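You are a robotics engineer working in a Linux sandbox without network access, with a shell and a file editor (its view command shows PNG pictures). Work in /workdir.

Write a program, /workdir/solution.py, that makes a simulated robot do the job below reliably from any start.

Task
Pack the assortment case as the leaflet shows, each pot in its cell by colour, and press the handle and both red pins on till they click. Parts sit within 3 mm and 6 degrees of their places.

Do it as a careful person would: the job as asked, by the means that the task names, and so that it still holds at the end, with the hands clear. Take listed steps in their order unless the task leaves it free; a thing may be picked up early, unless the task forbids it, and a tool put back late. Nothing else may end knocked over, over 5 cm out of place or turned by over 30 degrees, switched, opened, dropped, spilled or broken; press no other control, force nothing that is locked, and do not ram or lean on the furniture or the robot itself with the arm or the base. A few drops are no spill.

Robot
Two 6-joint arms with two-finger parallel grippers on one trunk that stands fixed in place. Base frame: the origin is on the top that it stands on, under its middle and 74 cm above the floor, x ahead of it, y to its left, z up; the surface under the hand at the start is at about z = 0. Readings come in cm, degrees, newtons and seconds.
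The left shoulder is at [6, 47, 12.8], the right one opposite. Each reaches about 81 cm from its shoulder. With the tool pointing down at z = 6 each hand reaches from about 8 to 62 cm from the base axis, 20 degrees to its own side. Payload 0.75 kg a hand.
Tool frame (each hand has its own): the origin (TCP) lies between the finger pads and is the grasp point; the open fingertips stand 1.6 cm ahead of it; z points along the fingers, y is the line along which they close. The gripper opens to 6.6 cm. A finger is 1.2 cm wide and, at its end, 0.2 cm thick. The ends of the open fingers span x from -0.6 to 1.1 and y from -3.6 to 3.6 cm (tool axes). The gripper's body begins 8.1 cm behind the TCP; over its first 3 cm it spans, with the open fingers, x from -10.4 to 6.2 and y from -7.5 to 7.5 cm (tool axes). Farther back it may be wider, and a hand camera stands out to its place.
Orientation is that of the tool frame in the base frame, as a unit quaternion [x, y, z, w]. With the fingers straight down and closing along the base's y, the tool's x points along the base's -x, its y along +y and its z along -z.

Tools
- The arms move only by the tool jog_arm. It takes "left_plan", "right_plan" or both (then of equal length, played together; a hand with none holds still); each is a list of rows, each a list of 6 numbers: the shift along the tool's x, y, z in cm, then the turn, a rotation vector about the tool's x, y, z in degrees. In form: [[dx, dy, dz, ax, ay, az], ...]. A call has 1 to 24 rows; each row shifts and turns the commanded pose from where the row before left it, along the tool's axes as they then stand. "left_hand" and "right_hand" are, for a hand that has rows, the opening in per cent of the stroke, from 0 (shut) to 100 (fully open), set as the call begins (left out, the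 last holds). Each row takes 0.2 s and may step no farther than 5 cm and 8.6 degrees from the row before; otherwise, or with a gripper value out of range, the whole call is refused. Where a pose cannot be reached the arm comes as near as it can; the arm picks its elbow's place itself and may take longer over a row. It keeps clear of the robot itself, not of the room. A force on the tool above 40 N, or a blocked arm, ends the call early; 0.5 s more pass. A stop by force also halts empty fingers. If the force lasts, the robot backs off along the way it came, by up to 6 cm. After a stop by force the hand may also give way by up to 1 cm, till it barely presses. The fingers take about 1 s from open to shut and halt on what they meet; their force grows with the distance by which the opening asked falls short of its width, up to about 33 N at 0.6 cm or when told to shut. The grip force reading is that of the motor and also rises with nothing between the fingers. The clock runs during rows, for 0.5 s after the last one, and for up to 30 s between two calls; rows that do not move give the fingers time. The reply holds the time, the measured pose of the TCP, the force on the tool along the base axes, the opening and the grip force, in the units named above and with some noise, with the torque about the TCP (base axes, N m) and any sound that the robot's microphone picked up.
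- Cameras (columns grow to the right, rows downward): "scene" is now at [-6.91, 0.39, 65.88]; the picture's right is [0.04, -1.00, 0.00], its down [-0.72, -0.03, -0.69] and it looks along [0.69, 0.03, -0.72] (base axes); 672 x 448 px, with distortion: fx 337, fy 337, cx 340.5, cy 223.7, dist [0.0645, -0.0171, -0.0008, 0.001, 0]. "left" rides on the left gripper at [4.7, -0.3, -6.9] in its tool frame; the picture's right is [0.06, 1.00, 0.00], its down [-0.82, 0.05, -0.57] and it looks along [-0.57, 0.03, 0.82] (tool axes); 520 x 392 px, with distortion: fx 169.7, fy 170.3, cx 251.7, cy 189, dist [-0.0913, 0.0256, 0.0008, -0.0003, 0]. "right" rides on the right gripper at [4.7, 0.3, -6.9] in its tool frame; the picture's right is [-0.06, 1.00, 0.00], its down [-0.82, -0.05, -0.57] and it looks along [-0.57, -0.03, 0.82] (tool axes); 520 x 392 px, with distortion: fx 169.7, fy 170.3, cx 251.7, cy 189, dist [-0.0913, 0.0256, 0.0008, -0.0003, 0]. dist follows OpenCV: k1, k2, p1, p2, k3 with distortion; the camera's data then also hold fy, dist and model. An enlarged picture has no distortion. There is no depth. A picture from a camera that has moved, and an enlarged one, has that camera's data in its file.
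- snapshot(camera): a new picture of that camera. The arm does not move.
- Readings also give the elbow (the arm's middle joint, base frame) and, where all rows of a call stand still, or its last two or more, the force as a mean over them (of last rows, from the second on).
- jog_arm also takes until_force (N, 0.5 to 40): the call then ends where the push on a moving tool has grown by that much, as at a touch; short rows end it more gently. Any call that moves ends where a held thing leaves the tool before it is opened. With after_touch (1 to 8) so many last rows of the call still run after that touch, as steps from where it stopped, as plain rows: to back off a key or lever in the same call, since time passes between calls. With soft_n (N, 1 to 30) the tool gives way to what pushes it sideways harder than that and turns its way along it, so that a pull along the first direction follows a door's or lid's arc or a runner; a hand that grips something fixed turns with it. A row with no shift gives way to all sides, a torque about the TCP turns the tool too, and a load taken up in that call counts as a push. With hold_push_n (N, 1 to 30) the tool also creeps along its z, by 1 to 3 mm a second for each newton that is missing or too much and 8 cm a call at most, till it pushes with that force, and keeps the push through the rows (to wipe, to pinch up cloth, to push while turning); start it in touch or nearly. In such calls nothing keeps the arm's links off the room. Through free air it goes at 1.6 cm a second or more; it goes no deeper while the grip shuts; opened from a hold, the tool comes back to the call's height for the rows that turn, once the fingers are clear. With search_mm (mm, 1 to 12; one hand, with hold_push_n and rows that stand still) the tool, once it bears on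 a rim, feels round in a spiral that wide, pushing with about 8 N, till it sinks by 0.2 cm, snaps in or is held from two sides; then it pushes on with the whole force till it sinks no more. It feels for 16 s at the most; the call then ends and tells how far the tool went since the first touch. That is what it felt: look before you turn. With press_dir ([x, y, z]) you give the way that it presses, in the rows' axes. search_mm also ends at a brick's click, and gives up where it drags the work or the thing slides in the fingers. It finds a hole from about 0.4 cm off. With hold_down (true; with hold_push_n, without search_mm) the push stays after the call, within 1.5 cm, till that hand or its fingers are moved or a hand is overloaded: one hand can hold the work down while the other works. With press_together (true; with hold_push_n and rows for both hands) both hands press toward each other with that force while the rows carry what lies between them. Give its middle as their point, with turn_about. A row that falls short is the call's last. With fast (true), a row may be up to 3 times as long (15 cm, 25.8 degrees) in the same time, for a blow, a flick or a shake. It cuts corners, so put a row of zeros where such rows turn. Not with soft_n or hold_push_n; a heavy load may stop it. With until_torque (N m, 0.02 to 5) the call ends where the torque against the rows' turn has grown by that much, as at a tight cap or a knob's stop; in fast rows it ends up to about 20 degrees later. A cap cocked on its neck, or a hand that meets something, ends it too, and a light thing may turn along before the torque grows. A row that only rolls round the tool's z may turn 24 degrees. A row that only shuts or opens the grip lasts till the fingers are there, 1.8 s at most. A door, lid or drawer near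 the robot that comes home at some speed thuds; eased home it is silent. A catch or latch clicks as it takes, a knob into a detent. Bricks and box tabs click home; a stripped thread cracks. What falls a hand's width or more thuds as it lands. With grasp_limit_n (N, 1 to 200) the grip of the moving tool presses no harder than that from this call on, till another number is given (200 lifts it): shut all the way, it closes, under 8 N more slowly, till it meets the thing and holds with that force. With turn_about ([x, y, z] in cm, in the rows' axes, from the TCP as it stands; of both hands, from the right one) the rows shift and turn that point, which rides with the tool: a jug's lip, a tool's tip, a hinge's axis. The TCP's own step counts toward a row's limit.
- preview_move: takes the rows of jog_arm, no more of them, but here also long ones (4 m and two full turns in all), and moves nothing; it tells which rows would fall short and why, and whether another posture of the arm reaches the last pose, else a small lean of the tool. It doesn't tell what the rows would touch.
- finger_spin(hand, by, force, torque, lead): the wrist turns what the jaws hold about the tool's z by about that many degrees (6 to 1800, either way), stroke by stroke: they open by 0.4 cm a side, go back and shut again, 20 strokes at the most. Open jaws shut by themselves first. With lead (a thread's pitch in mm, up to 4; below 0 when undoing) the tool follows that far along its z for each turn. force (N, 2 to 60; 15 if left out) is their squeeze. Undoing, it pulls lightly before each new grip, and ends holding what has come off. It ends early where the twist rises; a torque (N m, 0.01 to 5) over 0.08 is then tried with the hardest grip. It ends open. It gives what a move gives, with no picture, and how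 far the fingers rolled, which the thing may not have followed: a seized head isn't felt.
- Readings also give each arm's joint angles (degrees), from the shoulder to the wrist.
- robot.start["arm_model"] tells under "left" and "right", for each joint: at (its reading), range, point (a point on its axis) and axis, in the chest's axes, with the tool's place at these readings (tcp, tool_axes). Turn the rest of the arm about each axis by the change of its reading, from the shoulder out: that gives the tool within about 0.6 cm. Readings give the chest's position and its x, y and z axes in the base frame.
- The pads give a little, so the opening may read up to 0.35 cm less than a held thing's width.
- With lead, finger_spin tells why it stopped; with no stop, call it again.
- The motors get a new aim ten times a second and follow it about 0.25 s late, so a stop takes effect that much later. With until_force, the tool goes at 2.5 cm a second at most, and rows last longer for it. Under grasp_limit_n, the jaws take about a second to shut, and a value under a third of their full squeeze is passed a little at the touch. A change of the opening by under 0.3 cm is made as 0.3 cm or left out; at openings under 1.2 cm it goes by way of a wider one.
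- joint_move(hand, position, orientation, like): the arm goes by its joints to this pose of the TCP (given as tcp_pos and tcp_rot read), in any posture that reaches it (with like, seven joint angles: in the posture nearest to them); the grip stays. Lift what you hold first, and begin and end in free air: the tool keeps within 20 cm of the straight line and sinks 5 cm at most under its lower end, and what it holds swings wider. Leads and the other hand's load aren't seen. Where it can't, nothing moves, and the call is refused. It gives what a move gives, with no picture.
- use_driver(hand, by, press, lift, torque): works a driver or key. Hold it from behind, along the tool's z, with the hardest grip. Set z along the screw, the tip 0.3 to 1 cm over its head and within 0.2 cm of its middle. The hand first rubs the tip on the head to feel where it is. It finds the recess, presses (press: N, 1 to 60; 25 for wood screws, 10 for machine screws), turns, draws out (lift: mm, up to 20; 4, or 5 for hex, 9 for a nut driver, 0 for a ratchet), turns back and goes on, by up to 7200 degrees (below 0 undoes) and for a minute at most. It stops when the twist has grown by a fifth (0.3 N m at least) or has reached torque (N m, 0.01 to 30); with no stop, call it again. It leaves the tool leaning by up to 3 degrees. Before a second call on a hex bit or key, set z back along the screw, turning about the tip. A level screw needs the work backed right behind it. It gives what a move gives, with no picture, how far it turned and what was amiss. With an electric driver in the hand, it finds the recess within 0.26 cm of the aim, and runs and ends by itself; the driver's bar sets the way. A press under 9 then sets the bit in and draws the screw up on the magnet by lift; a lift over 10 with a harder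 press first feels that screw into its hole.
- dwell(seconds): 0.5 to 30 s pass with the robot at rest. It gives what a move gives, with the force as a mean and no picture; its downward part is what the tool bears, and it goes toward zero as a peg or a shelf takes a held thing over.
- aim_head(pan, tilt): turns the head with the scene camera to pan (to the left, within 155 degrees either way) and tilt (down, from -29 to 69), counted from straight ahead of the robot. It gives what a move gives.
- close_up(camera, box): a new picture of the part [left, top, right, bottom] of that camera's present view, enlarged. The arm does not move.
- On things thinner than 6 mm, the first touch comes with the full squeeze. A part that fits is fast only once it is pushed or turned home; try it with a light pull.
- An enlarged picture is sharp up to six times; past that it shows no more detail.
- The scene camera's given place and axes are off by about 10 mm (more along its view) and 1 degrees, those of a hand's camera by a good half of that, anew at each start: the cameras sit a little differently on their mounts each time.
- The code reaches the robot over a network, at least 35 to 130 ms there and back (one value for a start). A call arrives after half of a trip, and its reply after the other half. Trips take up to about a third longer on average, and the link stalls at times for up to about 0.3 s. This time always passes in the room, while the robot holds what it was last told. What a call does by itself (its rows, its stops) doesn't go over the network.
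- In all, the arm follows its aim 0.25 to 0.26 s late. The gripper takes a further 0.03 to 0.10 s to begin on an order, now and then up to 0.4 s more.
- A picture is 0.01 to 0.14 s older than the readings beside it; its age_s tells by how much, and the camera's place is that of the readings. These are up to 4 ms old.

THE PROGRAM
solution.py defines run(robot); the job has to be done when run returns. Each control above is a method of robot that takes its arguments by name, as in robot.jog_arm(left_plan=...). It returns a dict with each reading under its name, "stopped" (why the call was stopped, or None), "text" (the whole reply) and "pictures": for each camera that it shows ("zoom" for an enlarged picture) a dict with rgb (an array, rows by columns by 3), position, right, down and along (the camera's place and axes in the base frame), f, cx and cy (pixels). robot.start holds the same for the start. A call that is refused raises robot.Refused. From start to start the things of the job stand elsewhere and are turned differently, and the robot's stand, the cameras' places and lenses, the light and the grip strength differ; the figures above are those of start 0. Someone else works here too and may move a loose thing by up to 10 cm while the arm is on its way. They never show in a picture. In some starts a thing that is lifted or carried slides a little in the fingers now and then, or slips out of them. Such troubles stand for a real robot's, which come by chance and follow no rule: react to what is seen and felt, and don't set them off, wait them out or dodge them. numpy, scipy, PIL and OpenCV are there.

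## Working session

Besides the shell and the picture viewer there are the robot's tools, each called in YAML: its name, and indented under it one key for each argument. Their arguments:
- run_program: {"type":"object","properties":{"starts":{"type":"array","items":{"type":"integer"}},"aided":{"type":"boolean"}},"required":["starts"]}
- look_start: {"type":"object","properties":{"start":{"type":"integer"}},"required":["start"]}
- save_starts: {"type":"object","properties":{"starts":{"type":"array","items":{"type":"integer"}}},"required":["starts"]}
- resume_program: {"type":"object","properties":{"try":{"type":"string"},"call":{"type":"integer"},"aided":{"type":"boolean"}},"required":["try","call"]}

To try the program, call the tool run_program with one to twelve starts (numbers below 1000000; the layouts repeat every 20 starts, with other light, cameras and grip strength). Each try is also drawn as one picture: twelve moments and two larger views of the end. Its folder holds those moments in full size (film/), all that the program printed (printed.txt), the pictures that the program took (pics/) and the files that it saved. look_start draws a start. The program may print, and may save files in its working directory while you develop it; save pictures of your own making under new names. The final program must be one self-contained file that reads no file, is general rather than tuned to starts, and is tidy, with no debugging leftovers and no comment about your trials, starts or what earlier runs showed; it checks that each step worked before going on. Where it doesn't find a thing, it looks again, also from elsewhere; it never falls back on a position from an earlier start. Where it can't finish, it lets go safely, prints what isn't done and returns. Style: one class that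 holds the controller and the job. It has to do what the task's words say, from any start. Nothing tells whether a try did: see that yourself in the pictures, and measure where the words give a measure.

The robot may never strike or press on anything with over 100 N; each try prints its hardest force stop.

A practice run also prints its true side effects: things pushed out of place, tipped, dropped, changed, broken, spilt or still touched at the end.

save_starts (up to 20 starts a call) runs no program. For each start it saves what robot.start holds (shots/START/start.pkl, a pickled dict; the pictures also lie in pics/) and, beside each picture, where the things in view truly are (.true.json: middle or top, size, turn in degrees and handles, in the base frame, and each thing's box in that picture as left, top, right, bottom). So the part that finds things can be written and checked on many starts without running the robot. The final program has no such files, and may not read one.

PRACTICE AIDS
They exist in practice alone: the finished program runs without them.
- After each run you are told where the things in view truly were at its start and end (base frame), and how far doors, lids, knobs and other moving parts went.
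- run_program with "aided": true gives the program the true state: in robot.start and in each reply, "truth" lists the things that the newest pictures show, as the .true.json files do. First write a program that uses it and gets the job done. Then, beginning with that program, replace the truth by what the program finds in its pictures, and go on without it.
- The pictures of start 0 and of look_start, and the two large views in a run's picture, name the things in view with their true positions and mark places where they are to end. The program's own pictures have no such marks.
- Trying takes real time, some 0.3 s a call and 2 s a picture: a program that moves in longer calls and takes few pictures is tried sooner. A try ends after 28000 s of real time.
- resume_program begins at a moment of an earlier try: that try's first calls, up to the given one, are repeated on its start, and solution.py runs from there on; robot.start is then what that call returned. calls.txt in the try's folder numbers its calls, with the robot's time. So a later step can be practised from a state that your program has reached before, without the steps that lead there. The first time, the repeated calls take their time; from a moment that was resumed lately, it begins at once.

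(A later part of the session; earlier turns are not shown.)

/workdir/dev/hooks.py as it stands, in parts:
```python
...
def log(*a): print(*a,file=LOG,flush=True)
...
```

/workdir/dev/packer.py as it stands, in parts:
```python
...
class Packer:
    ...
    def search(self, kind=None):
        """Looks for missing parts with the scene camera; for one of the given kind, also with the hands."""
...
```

```bash
cd /workdir && python3 - <<'E'
import re,glob,numpy as np
S=[];big=[]
for f in sorted(glob.glob('runs/01[457]_*/log.txt')):
    L=open(f).read().split('\n'); step=''
    for i,l in enumerate(L):
        if l.startswith('====='): step=l[6:26]
        m=re.search(r'settle (\d) from \[(.*)\] to \[(.*)\]',l)
        if m:
            a,b=(np.array(x.split(),float) for x in m.groups()[1:]); S.append((np.linalg.norm(a),np.linalg.norm(b),int(m.group(1))))
            if S[-1][0]>.5 or S[-1][1]>.32: big.append((f[5:17],step,l))
S=np.array(S); print(len(S),np.percentile(S,[50,90,99,99.8,100],axis=0).round(2))
for b in big: print(*b)
E
grep -h -A12 "===== the .* pin" runs/015_*/log.txt >/dev/null; python3 - <<'E'
import re,glob,numpy as np
for f in sorted(glob.glob('/workdir/runs/015_*/log.txt')):
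    L=open(f).read().split('\n'); out=[]
    for i,l in enumerate(L):
        if 'lowered to' in l and any('pin' in x for x in L[i-12:i]):
            g=[x for x in L[i-14:i] if 'glide' in x][-2:]; out.append(' | '.join(re.sub(r'.*err (\[.*?\]).*F (\[.*?\]).*',r'\1\2',x) for x in g)+l.split('to')[1])
    print(f[14:26],*out,sep='\n   ')
E
```

```text
929 [[0.13 0.12 0.  ]
 [0.26 0.21 2.  ]
 [0.64 0.3  5.  ]
 [1.05 0.94 5.  ]
 [2.17 2.17 5.  ]]
014_start15/ the blue pot in cell 222 settle 2 from [-0.32 -0.3  -0.5 ] to [-0.07  0.01  0.23] 0.15
014_start15/ the green pot in cel 491 settle 2 from [-0.3  -0.55 -0.75] to [ 0.1   0.1  -0.01] 0.66
014_start4/l short divider 1 call 111 settle 3 from [-0.01  0.21 -0.72] to [-0.04  0.05 -0.21] 0.14
014_start5/l the left pin call 55 584 settle 5 from [ 0.18 -0.19 -0.04] to [-0.04 -0.07 -0.34] 0.53
014_start8/l the blue pot in cell 271 settle 1 from [-0.19 -0.14 -0.81] to [ 0.01 -0.06 -0.25] 0.39
014_start8/l the green pot in cel 334 settle 1 from [-0.05  0.02  0.53] to [-0.05 -0.12 -0.24] 0.39
014_start8/l the red pot in cell  363 settle 0 from [-0.09 -0.1  -0.3 ] to [-0.09 -0.1  -0.3 ] 0.35
014_start8/l the blue pot in cell 457 settle 2 from [-0.08 -0.15 -0.53] to [-0.04 -0.09  0.14] 0.47
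015_start100 the left pin call 56 592 settle 3 from [-0.13 -0.03 -0.5 ] to [-0.   -0.01 -0.07] 0.20
015_start106 the red pot in cell  385 settle 1 from [-0.08 -0.25 -0.45] to [ 0.02 -0.01 -0.04] 0.18
015_start107 short divider 2 call 181 settle 4 from [-0.23  0.28 -0.56] to [-0.03  0.1  -0.11] 0.40
015_start109 the handle call 519  547 settle 5 from [-0.03  0.13  0.84] to [-0.03  0.13  0.84] 0.90
015_start109 the handle call 553  572 settle 5 from [-0.68  0.54  1.99] to [-0.68  0.55  1.99] 1.91
015_start109 the handle call 578  597 settle 5 from [-0.23  0.11  1.48] to [-0.23  0.11  1.48] 0.61
015_start111 the left pin call 60 633 settle 2 from [0.14 0.06 0.87] to [-0.02 -0.02  0.28] 0.19
017_start132 the left pin call 27 326 settle 4 from [0.28 0.3  0.39] to [0.31 0.17 0.07] 0.33
017_start132 the left pin call 27 348 settle 5 from [-0.14 -0.31  0.84] to [-0.03 -0.24  0.26] 0.32
017_start135 the handle call 110  180 settle 2 from [-0.12 -0.05 -0.51] to [-0.05 -0.01 -0.27] 0.43
015_start100
   [-0.15  0.   -0.42][6.0, 14.9, 0.4] | [0.08 0.4  1.73][0.5, -0.2, 11.3] [0.41 0.56 0.66]
   [-0.03 -0.1   0.12][0.0, 1.4, 2.7] | [0.04 0.03 0.61][0.8, 0.8, 12.0] [0.18 0.41 1.01]
015_start106
   [ 0.02 -0.15 -0.02][2.3, 9.4, -0.7] | [-0.    0.11  0.63][1.5, 4.4, 9.9] [0.19 0.45 0.49]
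   [-0.02  0.06 -0.08][-1.9, -1.8, 0.8] | [0.06 0.08 0.58][0.7, 0.6, 11.6] [0.14 0.27 0.33]
015_start107
   [-0.05 -0.03 -0.07][7.0, 12.9, 1.3] | [ 0.01 -0.06  0.74][-1.1, 0.0, 7.4] [0.02 0.45 0.49]
   [ 0.06 -0.02  0.05][0.0, 1.1, 2.9] | [-0.    0.    0.57][-1.6, -1.4, 11.1] [0.08 0.36 0.09]
015_start109
015_start111
   [0.09 0.05 0.94][3.7, 9.8, -0.5] | [-0.01  0.11  0.62][2.7, 6.4, 9.6] [0.14 0.6  0.79]
   [-0.    0.07  0.1 ][0.7, 1.1, 2.4] | [0.01 0.05 0.63][0.1, -1.3, 10.5] [0.13 0.43 0.29]
015_start113
   [-0.15  0.11 -0.08][5.0, 13.1, 1.9] | [0.05 0.23 0.64][2.3, 4.7, 9.1] [0.06 0.51 0.33]
   [-0.01  0.07  0.04][0.4, 1.9, 2.5] | [0.06 0.02 0.6 ][0.3, 0.6, 11.3] [0.12 0.43 0.33]
015_start114
   [-0.1   0.   -0.07][0.6, 1.8, 1.6] | [0.04 0.06 0.73][0.6, -0.4, 6.5] [0.07 0.48 0.46]
   [ 0.06 -0.    0.08][0.5, -0.4, 2.6] | [0.03 0.   0.73][-0.6, -0.1, 11.2] [0.06 0.5  0.38]
015_start116
   [ 0.02 -0.12 -0.1 ][3.2, 5.1, 2.7] | [0.05 0.07 0.67][2.5, 7.2, 6.9] [0.18 0.53 0.37]
   [ 0.1  -0.02  0.02][0.1, 0.0, 3.0] | [0.03 0.16 0.71][0.2, 1.1, 10.0] [0.23 0.44 0.98]
015_start117
   [ 0.08 -0.04 -0.25][-1.5, -5.5, 1.2] | [0.05 0.17 0.75][1.0, 0.7, 5.0] [0.21 0.45 0.62]
   [ 0.06 -0.05  0.18][0.2, -0.1, 2.6] | [ 0.03 -0.04  0.59][1.1, 0.8, 12.7] [0.07 0.5  0.6 ]
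015_start118
   [-0.03 -0.    0.34][1.4, 4.2, -1.1] | [0.04 0.12 0.9 ][-0.4, 0.4, 6.9] [0.2  0.47 0.61]
   [0.07 0.   0.16][0.0, -0.1, 2.1] | [0.08 0.06 0.69][0.6, 0.1, 8.9] [0.07 0.47 0.18]
015_start119
   [ 0.2   0.16 -0.09][-0.3, -1.4, 3.3] | [ 0.11 -0.24  0.75][-1.6, 2.9, 12.2] [0.17 0.55 0.53]
   [-0.01  0.06  0.06][0.3, -1.5, 1.5] | [0.06 0.02 0.68][-1.9, -2.3, 9.4] [0.16 0.43 0.62]
015_start15/
   [-0.1  0.  -0.4][2.8, 5.7, 2.8] | [0.01 0.12 0.91][0.0, 1.7, 6.6] [0.24 0.63 0.44]
   [ 0.03 -0.01  0.08][0.6, 1.1, 2.1] | [0.08 0.09 0.62][-0.5, 0.2, 8.6] [0.2  0.43 0.86]
```

```bash
cd /workdir && ls src dev && wc -l src/*.py && cat build.sh && cat src/10_head.py src/15_kit.py src/20_arm.py
```

```text
dev:
__pycache__
b1.py
base.py
c.py
cover.py
d1.py
e1.py
e2.py
e3.py
ed.py
geom.py
hooks.py
lag.py
lag2.py
m.py
mock.py
mont.py
n1.py
n2.py
off.py
packer.py
reg.py
regs.py
rough.py
s1.py
t1.py
t2.py
t3.py
t4.py
t5.py
t6.py
t7.py
t8.py
v.py
vis.py
z.py

src:
10_head.py
15_kit.py
20_arm.py
30_vision.py
40_look.py
45_search.py
50_plan.py
60_hands.py
70_job.py
90_run.py
   154 src/10_head.py
   106 src/15_kit.py
   252 src/20_arm.py
   265 src/30_vision.py
   186 src/40_look.py
   223 src/45_search.py
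   245 src/50_plan.py
   358 src/60_hands.py
   159 src/70_job.py
     4 src/90_run.py
  1952 total
#!/bin/bash
# build.sh final | build.sh <dev file with run()>
cd /workdir
cat src/[1-8]*.py > dev/packer.py
if [ "$1" = final ]; then cat src/[1-9]*.py > solution.py; else cat dev/packer.py dev/hooks.py dev/$1.py > solution.py; fi
python3 -c "import ast;ast.parse(open('/workdir/solution.py').read())" && wc -l solution.py
"""Packs the assortment case: dividers, pots, handle, lid and locking pins.

Lengths are in cm.  Poses are 4x4 matrices in the kit frame, whose origin lies on the table
under the middle of the case, with x toward the leaflet, y to the left and z up.  The program
keeps a model of the kit and of both arms, and fits its edges to every picture that it takes.
"""
import itertools
import re
from collections import Counter, namedtuple

import cv2
import numpy as np
from scipy.linalg import block_diag
from scipy.spatial.transform import Rotation

X, Y, Z = np.eye(3)
HANDS = ("left", "right")
SIDES = (-1, 1)


def other(hand):
    return HANDS[hand == "left"]


def turn(vector):
    return cv2.Rodrigues(np.asarray(vector, float))[0]


def about(axis, degrees):
    return turn(np.asarray(axis, float) * np.radians(degrees))


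def pose(position=(0, 0, 0), rotation=None):
    T = np.eye(4)
    T[:3, 3] = position
    if rotation is not None:
        T[:3, :3] = rotation
    return T


def inverse(T):
    return pose(-T[:3, :3].T @ T[:3, 3], T[:3, :3].T)


def carry(T, points):
    return np.asarray(points, float) @ T[:3, :3].T + T[:3, 3]


def raised(T, height):
    return pose(height * Z) @ T


def backed(T, distance):
    """Tool poses drawn back from a grasp, as steeply as the gap between the fingers allows."""
    T = np.array(T)
    T[..., :3, 3] += distance * unit(Z - T[..., 2, 1, None] * T[..., :3, 1])
    return T


def nudge(twist):
    return pose(twist[:3], turn(twist[3:]))


def gap(A, B):
    """The shift and turn, in A's axes, that lead from pose A to pose B."""
    D = inverse(A) @ B
    return np.r_[D[:3, 3], Rotation.from_matrix(D[:3, :3]).as_rotvec()]


def apart(A, B):
    """How far two poses lie apart, in cm and in degrees."""
    twist = gap(A, B)
    return np.linalg.norm(twist[:3]), np.degrees(np.linalg.norm(twist[3:]))


def unit(v):
    v = np.asarray(v, float)
    return v / np.maximum(np.linalg.norm(v, axis=-1, keepdims=True), 1e-12)


def spread(shift, degrees):
    """A square root of a pose's covariance, from standard deviations along and about its axes."""
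    return np.diag(np.r_[np.ones(3) * shift, np.radians(np.ones(3) * degrees)])


def widen(root, more):
    return np.linalg.cholesky(root @ root.T + more @ more.T)


def hinge(axis, angle, length):
    """Poses that turn about y or z by the given angles and then step along the new z."""
    T = np.zeros(np.shape(angle) + (4, 4)) + np.eye(4)
    i, j = (2, 0) if axis == 1 else (0, 1)
    T[..., i, i] = T[..., j, j] = np.cos(angle)
    T[..., j, i], T[..., i, j] = np.sin(angle), -np.sin(angle)
    T[..., :3, 3] = length * T[..., :3, 2]
    return T


def tone(rgb):
    """Log colour as brightness, which counts for less, and two parts of hue."""
    return np.log(rgb + 12) @ np.float32([[0.14, 0.14, 0.14], [0.707, 0, -0.707], [-0.408, 0.816, -0.408]]).T


def box(xs, ys, zs, material, rounding=0.0):
    corners = list(itertools.product(sorted(xs), sorted(ys), sorted(zs)))
    return "block", np.array(corners, float), material, rounding


def rod(x, y, zs, radius, material, rounding=0.0):
    return "rod", np.array([x, y, *zs, radius], float), material, rounding


def wedge(first, second, side, material):
    """A block between two sections (z, least x, most x, inner y, outer y) of a finger."""
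    corners = [(s[i], side * s[j], s[0]) for i in (1, 2) for j in (3, 4) for s in (first, second)]
    return "block", np.array(corners, float), material, 0.0


# Typical colours.  "blind" stands for surfaces whose outline or look is not known well.
COLOURS = {
    "table": (165, 170, 168), "board": (195, 152, 100), "rack": (112, 80, 54),
    "case": (108, 114, 122), "hole": (30, 32, 36), "white": (218, 215, 203),
    "black": (42, 43, 44), "glass": (150, 165, 168), "jar": (145, 150, 148),
    "red": (200, 45, 40), "yellow": (215, 170, 30), "green": (40, 125, 75), "blue": (35, 90, 175),
    "blind": (60, 60, 60),
}
MATERIALS = list(COLOURS)
PALETTE = np.array(list(COLOURS.values()), float)
BLACK, GLASS, JAR, BLIND = (MATERIALS.index(name) for name in ("black", "glass", "jar", "blind"))
CAPS = ("red", "yellow", "green", "blue")
VIVID, DARK = ([MATERIALS.index(name) for name in names] for names in (CAPS, ("rack", "case", "hole", "black")))

# The arm.  Joints: waist, shoulder, elbow, forearm roll, wrist bend, tool roll.
JOINT_AXES = (2, 1, 1, 2, 1, 2)
JOINT_LIMITS = np.radians([(-150, -50, 20, -125, 18, -168), (150, 78, 155, 125, 121, 168)])
LAST_RESERVE = np.array([3, 3, 10, 3, 3, 3])  # degrees beyond these that serve once a part is in the hand
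STIFFNESS = np.degrees([0.6, 4.6, 3.7, 0.3, 1.0, 0.15])   # N m per radian
FRICTION = np.radians([0.28, 0.2, 0.42, 0.12, 0.12, 0.27])  # how far a moving joint trails its command,
GEAR_LOSS = np.radians([0, 0.06, 0, 0, 0, 0])              # and how much farther for each N m of load
DEAD_BAND = np.radians([0.05, 0.11, 0.08, 0.04, 0.03, 0.05])
# Unknowns of an arm's true pose: base, joint offsets, flex per N m, tool, and a part that is local.
ARM_DOUBT = np.r_[1.8, 1.8, 0.4, np.radians([0.5, 0.5, 1.5]), np.radians([1, 1, 1, 2.5, 2.5, 2.5]),
                  np.radians([0.001, 0.08, 0.12, 0.6, 0.6, 0.001]), 0.2, 0.2, 0.2, np.radians([0.5] * 3),
                  np.radians([0.1, 0.12, 0.12, 0.2, 0.2, 0.2])]
DOWN = np.diag([-1.0, 1.0, -1.0])
SHUT, FULL_OPENING = 0.06, 6.6
GAPE = 1.6    # how much wider than a part the fingers come down on it
DETOUR = 4.0  # what a change of grasp costs, next to awkward postures
PAD = np.array([0.27, 0.0, 0.8])  # the middle of the fingers' gripping faces, in the tool frame
FINGER = np.array([(1.5, -0.22, 0.78, 0.0, 0.17), (-2.0, -1.6, 1.4, 0.25, 1.8),
                   (-5.0, -3.0, 2.7, 0.35, 2.8), (-8.1, -2.9, 2.2, 0.0, 3.1)])
HAND_BODY = [box((-3, 6.2), (-7.5, 7.5), (-11.8, -8.1), "blind"), box((-10.4, -3), (-3, 3), (-14.5, -8.1), "blind"),
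             box((-3.2, 3.2), (-3.2, 3.2), (-22, -11.8), "blind")]

# The kit.  Long parts have their length along their own y, and every part has its foot at z = 0.
FLOOR, RIM, LUG, CELL, PIN_HOLE, PIN_FOOT = 1.3, 3.9, 3.35, 4.9, 11.4, 2.08
BOARD = [box((-7.2, 18.8), (-36, 36), (0, 0.9), "board"), box((14.9, 16.7), (15.25, 35.75), (0.9, 2), "rack"),
         box((0.4, 11.2), (19, 30), (0.9, 2), "rack"), box((-0.8, 16.4), (-32.9, -16.1), (0.9, 1.8), "rack"),
         box((-5.8, -3.6), (-28.75, -20.25), (0.9, 3), "rack")]
CASE = [box((-5.1, 5.1), (-10, 10), (0.9, FLOOR), "case")]
for s in SIDES:
    BOARD += [box((t * 3.9, t * 6.1), (s * 10.2, s * 11), (0.9, 1.5), "rack", 0.08) for t in SIDES]
    BOARD += [box((-6.1, -5.3), (s * 8.8, s * 10.2), (0.9, 1.5), "rack", 0.08),
              rod(-4.2, 24.5 + s * 3.6, (0.9, 1.5), 0.35, "rack")]
    CASE += [box((s * 5.2, s * 4.92), (-10.1, 10.1), (0.9, RIM), "case", 0.1),
             box((-5.2, 5.2), (s * 10.1, s * 9.82), (0.9, RIM), "case", 0.1),
             box((-1.3, 1.3), (s * 10.1, s * 12.5), (0.9, LUG), "case"),
             rod(0, s * PIN_HOLE, (LUG - 0.02, LUG + 0.005), 0.33, "hole")]
    CASE += [box((t * 0.3, t * 0.45), (s * 9.82, s * 9.42), (1, 3.6), "case") for t in SIDES]
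    CASE += [box((s * 4.92, s * 4.52), (y + t * 0.3, y + t * 0.45), (1, 3.6), "case")
             for t in SIDES for y in (-CELL, 0, CELL)]
ACROSS = about(Z, 90)
POCKETS = [pose((x, y, 1.1)) for x in (1.4, 7.8, 14.2) for y in (-18.3, -24.5, -30.7)]
CELLS = [pose((x, y, FLOOR)) for x in (2.48, -2.48) for y in (7.38, 2.45, -2.45, -7.38)]
# The leaflet, about the middle of its view from above: x runs up the sheet and z out of it.
LEAFLET = [box((-5, 25), (-11.3, 31.3), (-1, 0.3), "blind")]
LEAFLET_LEAN, LEAFLET_HEIGHT = about(Y, -62.5), 4.35
LEAFLET_DISCS = np.array([(x, y) for x in (1.55, -1.55) for y in (4.57, 1.52, -1.52, -4.57)])
# The next bench place, which the hands keep out of.
NEIGHBOUR = [box((-6.4, 15.6), (-110, -42.9), (0, 0.9), "board"), box((-6.4, 15.6), (-110, -44.8), (0.9, 3), "blind"),
             ("block", np.array([(x + z / 2, y, z) for x in (20, 22) for y in (-95, -47.5) for z in (0, 27)]), "blind", 0.0)]

# A grasp is "final" if the part can be fitted with it.  A part looks the same after any of its "turns"
# about z; "anchor" and "area" are the middle and size of the patch that has its colour; "homes" are its
# places in the racks, and "rests" the ways in which it lies about.
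Grasp = namedtuple("Grasp", "pose width cost final")
Kind = namedtuple("Kind", "solids colour anchor area turns grasps homes rests")
# A site is a pose in a named frame.  A route takes a part to a site, by way of a meeting of the hands or not.
Site = namedtuple("Site", "frame pose")
Route = namedtuple("Route", "cost hand grasp pick meeting site final")
Step = namedtuple("Step", "title kind site fit")


def grasps(closing, points, pitches, width, final=False):
    """Tool poses on a part: the pads at each point, closing along one of its axes, pitched about that line."""
    square = ACROSS @ DOWN if closing is X else DOWN if closing is Y else np.column_stack([-Y, Z, -X])
    return [Grasp(pose(point, about(closing, pitch) @ square @ about(Z, flip)) @ pose(-PAD), width,
                  0.1 * abs(point[1]), final) for point in points for pitch in pitches for flip in (0, 180)]


def divider(length, notches, solid, notched, offsets, homes):
    ends = [-length / 2] + [y + s * 0.24 for y in notches for s in SIDES] + [length / 2]
    solids = [box((-0.15, 0.15), (ends[0], ends[-1]), solid, "white")]
    solids += [box((-0.15, 0.15), ys, notched, "white") for ys in zip(ends[::2], ends[1::2])]
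    holds = grasps(X, [(0, y, 1.95) for y in offsets], range(-36, 37, 12), 0.3, final=True)
    holds += grasps(Z, [(0.62, s * y, 1.2) for s in SIDES for y in (length / 2 - 1.8, length / 7)], [0], 2.4)
    holds += grasps(X, [(0, length / 2 - 1.5, 0.7)], (120, 150, 180, 210, 240, 270), 0.3)
    return Kind(solids, "white", 1.2 * Z, 2 * length, 2, holds, homes, [pose(0.15 * Z, about(Y, 90)), pose()])


def pot(colour):
    solids = [rod(0, 0, (3.68, 5), 1.645, colour, 0.08), rod(0, 0, (0, 3.68), 1.54, "jar")]
    holds = grasps(X, [4.35 * Z], range(0, 41, 10), 3.3, final=True) + grasps(X, [4.35 * Z], (50, 60), 3.3)
    holds += grasps(X, [1.9 * Z], (75, 90, 105, 120), 3.15) + grasps(X, [0.9 * Z], (90, 125, 160), 3.15)
    holds += grasps(X, [4.35 * Z], (80, 105), 3.3) + grasps(Z, [(0.3, 0, 2.5)], [0], 5)
    rests = [pose(), pose(1.55 * Z, about(Y, 88)), pose(1.55 * Z, about(Y, 78)), pose(5 * Z, DOWN)]
    return Kind(solids, colour, 4.35 * Z, 6, 24, holds, POCKETS, rests)


def handle_solids(z):
    legs = [rod(0, s * 3.6, (z, z + 2.2), 0.78, "black") for s in SIDES]
    return legs + [box((-0.8, 0.8), (-4.5, 4.5), (z + 2.2, z + 3.6), "black", 0.25)]


def handle():
    holds = grasps(X, [2.9 * Z], range(0, 31, 10), 1.6, final=True) + grasps(X, [(0, 3.4, 2.2)], (180, 200, 220), 1.6)
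    for s in SIDES:
        holds += grasps(Z, [(0.3, s * 3.6, 1.8)], (0, s * 15, s * 30), 3.6)
        holds += grasps(Y, [(0, s * 3.6, 1)], (70, 90, 110, 130, 155), 1.56)
    rests = [pose(), pose(0.8 * Z, about(Y, 90)), pose(1.5 * Z, about(Y, 115)), pose(3.6 * Z, DOWN)]
    return Kind(handle_solids(0), "black", 2.5 * Z, 22, 2, holds, [pose((-4.2, 24.5, 0.9))], rests)


def lid(with_handle):
    solids = [box((-5.55, 5.55), (-10.45, 10.45), (0, 3.6), "glass", 0.1)]
    solids += [box((-1.3, 1.3), (s * 10.45, s * 12.5), (0, 0.5), "glass") for s in SIDES]
    if with_handle:
        holds = grasps(X, [6.5 * Z], range(0, 31, 10), 1.6, final=True)
        return Kind(solids + handle_solids(3.6), "black", 6.1 * Z, 22, 2, holds, [], [pose()])
    solids += [rod(0, s * 3.6, (3.6, 4.5), 0.4, "case", 0.06) for s in SIDES]
    return Kind(solids, "case", np.array([0, 3.6, 4.1]), 0.9, 2, [], [pose((12.8, 0, 0.9))], [pose()])


def pin():
    solids = [rod(0, 0, (2.35, 6.4), 0.6, "red", 0.15), rod(0, 0, (1.9, 2.35), 0.75, "red"),
              rod(0, 0, (0, 1.9), 0.3, "red")]
    holds = grasps(X, [5.8 * Z], range(0, 41, 10), 1.2, final=True)
    holds += grasps(X, [(0, -0.3, 3.1), (0, -0.3, 4.2)], (90, 105, 120), 1.2) + grasps(X, [(0, -0.3, 1)], (90, 115), 0.6)
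    return Kind(solids, "red", 3.8 * Z, 6, 24, holds, [pose((-4.7, y, 1.2)) for y in (-21.7, -27.3)],
                [pose(0.7 * Z, about(Y, 90)), pose()])


KINDS = {
    "long divider": divider(19.5, (-CELL, 0, CELL), (0, 1.2), (1.2, 2.4), (0, 2.45), [pose((15.8, 25.5, 1.1))]),
    "short divider": divider(9.7, (0,), (1.2, 2.4), (0, 1.2), (2, 3),
                             [pose((5.8, y, 1.1), ACROSS) for y in (20.5, 24.5, 28.5)]),
    **{f"{colour} pot": pot(colour) for colour in CAPS}, "pin": pin(),
    "handle": handle(), "lid": lid(False), "lid with handle": lid(True),
}


class Trouble(Exception):
    """A step did not go as it should."""


class Packer:
    """The controller of both arms, and the packing job."""

    def __init__(self, robot):
        self.robot, self.random = robot, np.random.default_rng(0)
        self.frames, self.shapes, self.doubt, self.parts, self.lenses = {}, {}, {}, {}, {}
        self.shoulder, self.lengths, self.q, self.opening = {}, {}, {}, {}
        self.errors = {hand: np.zeros(30) for hand in HANDS}
        self.error_doubt = {hand: np.diag(ARM_DOUBT ** 2) for hand in HANDS}
        self.last_seen = {hand: np.zeros(6) for hand in HANDS}
        self.lag = {hand: np.tile([0.0, 0.55, 1.0], (6, 1)) for hand in HANDS}
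        self.lag_doubt = {hand: np.array([np.diag([2 * band, 0.2, 0.25]) ** 2 for band in DEAD_BAND]) for hand in HANDS}
        self.held, self.grasp, self.as_taken, self.clicked = dict.fromkeys(HANDS), {}, {}, False
        self.kit, self.seated, self.lost_at, self.setbacks = Counter(), {}, np.zeros(3), {hand: [] for hand in HANDS}
        self.place("base", pose())
        self.place("table", pose(), None, [box((-100, 100), (-200, 200), (-5, 0), "table")])
        self.place("head post", pose(), "base", [rod(-2.5, 0, (0, 3), 5.5, "blind"), rod(-5, 0, (3, 40), 3, "blind")])
        for hand in HANDS:
            self.build_arm(hand)
        self.note(robot.start)
        self.command = {hand: self.resting_command(hand) for hand in HANDS}
        self.in_step, self.steady = dict.fromkeys(HANDS, False), dict.fromkeys(HANDS, False)
        for camera, view in robot.start["pictures"].items():
            self.lenses[camera] = view["f"], np.array([view["cx"], view["cy"]]), np.array(view["rgb"].shape[1::-1])
        self.mount = {hand: inverse(self.where(hand)) @ self.camera_pose(robot.start["pictures"][hand]) for hand in HANDS}
        for hand in HANDS:
            self.place(f"{hand} camera", self.mount[hand], hand, [box((-1, 1), (-1, 1), (-2, 0.2), "blind")])

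    def build_arm(self, hand):
        model = self.robot.start["arm_model"][hand]
        points = np.array([model["point"][k] for k in (1, 3, 5)] + [model["tcp"]])
        upper, fore, tool = np.linalg.norm(np.diff(points, axis=0), axis=1)
        self.lengths[hand] = 0, upper, fore, 0, 0, tool
        self.shoulder[hand] = points[0] + self.robot.start["chest position"][2] * Z
        self.place(f"{hand} stand", pose(), "base", [rod(0, 0, (0, 3), 13, "blind"), rod(0, 0, (3, 18), 9.3, "blind")])
        self.place(f"{hand} upper arm", pose(), None, [rod(-2, 0, (-upper, 3), 6, "blind")])
        self.place(f"{hand} forearm", pose(), None, [rod(0, 0, (-fore, 2), 3.8, "blind")])
        self.place(hand, pose(), None, HAND_BODY)
        for side in SIDES:
            self.place(f"{hand} finger {side}", pose(), hand, [
                wedge(FINGER[0], FINGER[1], side, "black"),
                wedge((-1.7, -1.5, 1.4, 0.15, 2.0), (-3.8, -2.6, 2.2, 0.3, 3.6), side, "blind"),
                wedge((-3.8, -2.6, 2.2, 0.3, 3.6), (-8.1, -3.0, 2.4, 0.3, 3.8), side, "blind")])

    # ------------------------------------------------------------------ kinematics

    def chain(self, hand, q):
        """The frame after each joint, in the base frame, for one row or many rows of joint angles."""
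        frames = [pose(self.shoulder[hand])]
        for joint, (axis, length) in enumerate(zip(JOINT_AXES, self.lengths[hand])):
            frames.append(frames[-1] @ hinge(axis, q[..., joint], length))
        return frames[1:]

    def solve(self, hand, T):
        """The joint angles, elbow up and wrist bent forward, for tool poses in the base frame."""
        _, upper, fore, _, _, tool = self.lengths[hand]
        x, y, z = np.moveaxis(T[..., :3, 3] - tool * T[..., :3, 2] - self.shoulder[hand], -1, 0)
        bend = np.arccos(np.clip((x * x + y * y + z * z - upper ** 2 - fore ** 2) / (2 * upper * fore), -1, 1))
        lean = np.arctan2(np.hypot(x, y), z) - np.arctan2(fore * np.sin(bend), upper + fore * np.cos(bend))
        W = np.swapaxes(hinge(2, np.arctan2(y, x), 0) @ hinge(1, lean + bend, 0), -1, -2) @ T
        return np.stack([np.arctan2(y, x), lean, bend, np.arctan2(W[..., 1, 2], W[..., 0, 2]),
                         np.arccos(np.clip(W[..., 2, 2], -1, 1)), np.arctan2(W[..., 2, 1], -W[..., 2, 0])], -1)

    def torques(self, hand, q, force=None):
        """The joint torques that carry the arm's weight or, given a force, make the pads exert it."""
        frames = self.chain(hand, q)
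        elbow, wrist, tool = (frames[k][..., :3, 3] for k in (1, 2, 5))
        loads = [(2, elbow, 8.3 * Z), (3, wrist, 6.4 * Z), (6, (wrist + tool) / 2, 8.3 * Z)]
        if force is not None:
            loads = [(6, tool + frames[5][..., :3, :3] @ PAD, force)]
        result = np.zeros(np.shape(q))
        for joint, pivot in enumerate([self.shoulder[hand]] * 2 + [elbow] + [wrist] * 3):
            for carriers, point, push in loads:
                if joint < carriers:
                    moment = np.cross(point - pivot, push) / 100
                    result[..., joint] += (moment * frames[joint][..., :3, JOINT_AXES[joint]]).sum(-1)
        return result

    def nearness(self, hand, q):
        """How much of the error seen in the hand's last picture still holds at other joint angles."""
        return np.exp(-np.linalg.norm(q - self.last_seen[hand], axis=-1, keepdims=True) / 0.8)

    def joint_error(self, hand, q, errors):
        return errors[6:12] + errors[12:18] * self.torques(hand, q) + errors[24:] * self.nearness(hand, q)

    def true_chain(self, hand, q, errors=None):
        """Where the elbow, wrist and tool truly are in the kit frame when the joints read q."""
        errors = self.errors[hand] if errors is None else errors
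        base = self.where("base") @ nudge(errors[:6])
        frames = self.chain(hand, q + self.joint_error(hand, q, errors))
        return base @ frames[1], base @ frames[2], base @ frames[5] @ nudge(errors[18:24])

    def joints_for(self, hand, T):
        """The joint readings at which the tool truly has the given poses."""
        errors = self.errors[hand]
        base = self.where("base") @ nudge(errors[:6])
        q = true = self.solve(hand, inverse(base) @ np.asarray(T) @ inverse(nudge(errors[18:24])))
        for _ in range(2):
            q = true - self.joint_error(hand, q, errors)
        return q

    def expect(self, hand):
        """How the tool's pose depends on the arm's unknowns, and the covariance that they give it."""
        q, errors, doubt = self.q[hand], self.errors[hand], self.error_doubt[hand]
        fade = np.r_[np.ones(24), np.full(6, self.nearness(hand, q)[0])]
        errors *= fade
        doubt *= np.outer(fade, fade)
        doubt += np.diag((1 - fade ** 2) * ARM_DOUBT ** 2)
        self.last_seen[hand], T = q, self.where(hand)
        slopes = np.array([gap(T, self.true_chain(hand, q, errors + 1e-5 * e)[2]) for e in np.eye(30)]).T / 1e-5
        return slopes, slopes @ doubt @ slopes.T + spread(0.01, 0.03) ** 2

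    def learn(self, hand, slopes, before, after, twist):
        """Kalman update of the arm's unknowns from a picture that moved the tool by a twist."""
        gain = self.error_doubt[hand] @ slopes.T @ np.linalg.inv(before)
        self.errors[hand] += gain @ twist
        self.error_doubt[hand] -= gain @ (before - after) @ gain.T
        self.draw_arm(hand)

    def draw_arm(self, hand):
        self.place(f"{hand} stand", nudge(self.errors[hand][:6]) @ pose(self.shoulder[hand] * (1, 1, 0)), "base")
        for name, T in zip((f"{hand} upper arm", f"{hand} forearm", hand), self.true_chain(hand, self.q[hand])):
            self.place(name, T)
        for side in SIDES:
            self.place(f"{hand} finger {side}", pose(side * self.opening[hand] / 2 * Y), hand)

    # ------------------------------------------------------------------ motion

    def ask(self, control, **arguments):
        """Calls a control of the robot, and listens for a click meanwhile."""
        reply = getattr(self.robot, control)(**arguments)
        self.clicked |= bool(re.search(r"heard:.*(snap|click)", reply.get("text", "")))
        return reply

    def note(self, reply):
        """Takes in the readings of a reply."""
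        self.reply = reply
        for hand in HANDS:
            T = pose(reply[f"{hand}_tcp_pos"], Rotation.from_quat(reply[f"{hand}_tcp_rot"]).as_matrix())
            self.q[hand], self.opening[hand] = self.solve(hand, T), reply[f"{hand}_grip_width"]
            self.draw_arm(hand)

    def lag_terms(self, hand, q, way):
        """A joint trails its command by a constant, by its sag under load and by its friction."""
        load = self.torques(hand, q)
        return np.stack([np.ones(np.shape(q)), load / STIFFNESS, way * (FRICTION + GEAR_LOSS * np.abs(load))], -1)

    def send(self, hand, commands, **options):
        """Plays rows of commanded joint angles.  Returns whether they all ran in full."""
        poses = [self.command[hand]]
        for T in self.chain(hand, np.array(commands))[5]:
            start, (far, angle) = poses[-1], apart(poses[-1], T)
            count = int(max(far / 4.8, angle / 8.4)) + 1
            poses += [start @ nudge(gap(start, T) * (k + 1) / count) for k in range(count)]
        rows = [(gap(A, B) * np.r_[1, 1, 1, np.degrees([1, 1, 1])]).tolist() for A, B in zip(poses, poses[1:])]
        for first in range(0, len(rows), 24):
            self.note(self.ask("jog_arm", **{f"{hand}_plan": rows[first:first + 24]}, **options))
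            done = not self.reply["stopped"] and "out of reach" not in self.reply["text"]
            if not done:
                break
        self.command[hand] = poses[-1] if done else self.resting_command(hand)
        self.in_step[hand] &= done
        for name in [self.held[either] for either in HANDS if self.held[either] and self.opening[either] <= SHUT]:
            self.lose(name, "has slipped out")
        return done

    def resting_command(self, hand):
        q = self.q[hand]
        return self.chain(hand, q + (self.lag_terms(hand, q, np.zeros(6)) * self.lag[hand]).sum(-1))[5]

    def get_in_step(self, hand):
        """Gives the arm an absolute command, so that later rows start from a known one."""
        T = self.resting_command(hand)
        base_rotation = Rotation.from_matrix(T[:3, :3]).as_quat()
        try:
            self.note(self.ask("joint_move", hand=hand, position=T[:3, 3].tolist(), orientation=base_rotation.tolist(),
                               like=list(self.reply[f"{hand}_joint angles"])))
            self.command[hand], self.in_step[hand] = T, True
        except self.robot.Refused:
            pass

    def follow(self, hand, path, free=True, **options):
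        """Leads the joints along a path, ahead by their lag, which is learnt from moves in free air."""
        path = np.vstack([path, path[-1]])
        held, way, ways = self.q[hand], np.zeros(6), []
        for q in path:
            moves = np.abs(q - held) > DEAD_BAND
            way, held = np.where(moves, np.sign(q - held), way), np.where(moves, q, held)
            ways.append(way)
        terms = self.lag_terms(hand, path, np.array(ways))
        commands = path + (terms * self.lag[hand]).sum(-1)
        travel = np.minimum(np.linalg.norm(path[-1] - self.q[hand]), 1)
        done = self.send(hand, commands, **options)
        for joint in np.flatnonzero(way) if done and free else ():
            doubt, term = self.lag_doubt[hand][joint], terms[-1, joint]
            doubt[0, 0] += DEAD_BAND[joint] ** 2 * (0.25 + travel)
            gain = doubt @ term / (term @ doubt @ term + np.radians(0.12) ** 2)
            self.lag[hand][joint] += gain * np.clip(path[-1, joint] - self.q[hand][joint], -0.02, 0.02)
            doubt -= np.outer(gain, term @ doubt)
        return done

    @staticmethod
    def eased(steps):
        """Shares of a way, in about that many rows, that start and end gently."""
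        t = np.linspace(0, 1, int(steps * 1.5) + 3)[1:]
        return t * t * (3 - 2 * t)

    def glide(self, hand, T, pace=1.0, **options):
        """Moves the tool in a straight line, at about pace cm a row."""
        start = self.where(hand)
        far, angle = apart(start, T)
        poses = [start @ nudge(gap(start, T) * share) for share in self.eased(max(far, angle / 3) / pace)]
        return self.follow(hand, self.joints_for(hand, poses), **options)

    def settle(self, hand, T, points, tolerance):
        """Brings some points of the tool to within a tolerance of their places, across; the last bit by the wrist."""
        def error(here):
            shifts = carry(T, points) - carry(here, points)
            return np.r_[shifts[:, :2].ravel(), 0.2 * shifts[:, 2].mean(), 2 * gap(here, T)[3:]]

        for _ in range(5):
            now, goal = error(self.where(hand)), self.joints_for(hand, T)
            across = np.hypot(*now[:-4].reshape(-1, 2).T).max()
            near = abs(now[-4]) < 0.2 * 0.3 and np.linalg.norm(now[-3:]) < 2 * np.radians(1.5)
            if near and across < tolerance:
                return
            if near and across < 0.3:
                wrist = np.eye(6)[3:]
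                slopes = [(now - error(self.true_chain(hand, self.q[hand] + 1e-4 * e)[2])) / 1e-4 for e in wrist]
                goal = self.q[hand] + np.linalg.lstsq(np.transpose(slopes), now, None)[0] @ wrist
            self.follow(hand, [goal])
            tolerance *= 1.15

    def bear_down(self, hand, q, newtons):
        """Makes the pads push straight down at about the joint angles q."""
        ahead = self.torques(hand, q, -newtons * Z) / STIFFNESS
        return self.follow(hand, [q + ahead * share for share in (0.7, 0.85, 1, 1)], free=False)

    def relax(self, hand):
        """Takes the strain off the arm where it stands."""
        for _ in range(2):
            self.follow(hand, [self.q[hand]], free=False)

    def grip(self, hand, opening):
        share = float(np.clip(opening / FULL_OPENING, 0, 1))
        self.note(self.ask("jog_arm", **{f"{hand}_plan": [[0.0] * 6], f"{hand}_hand": 100 * share}))
```

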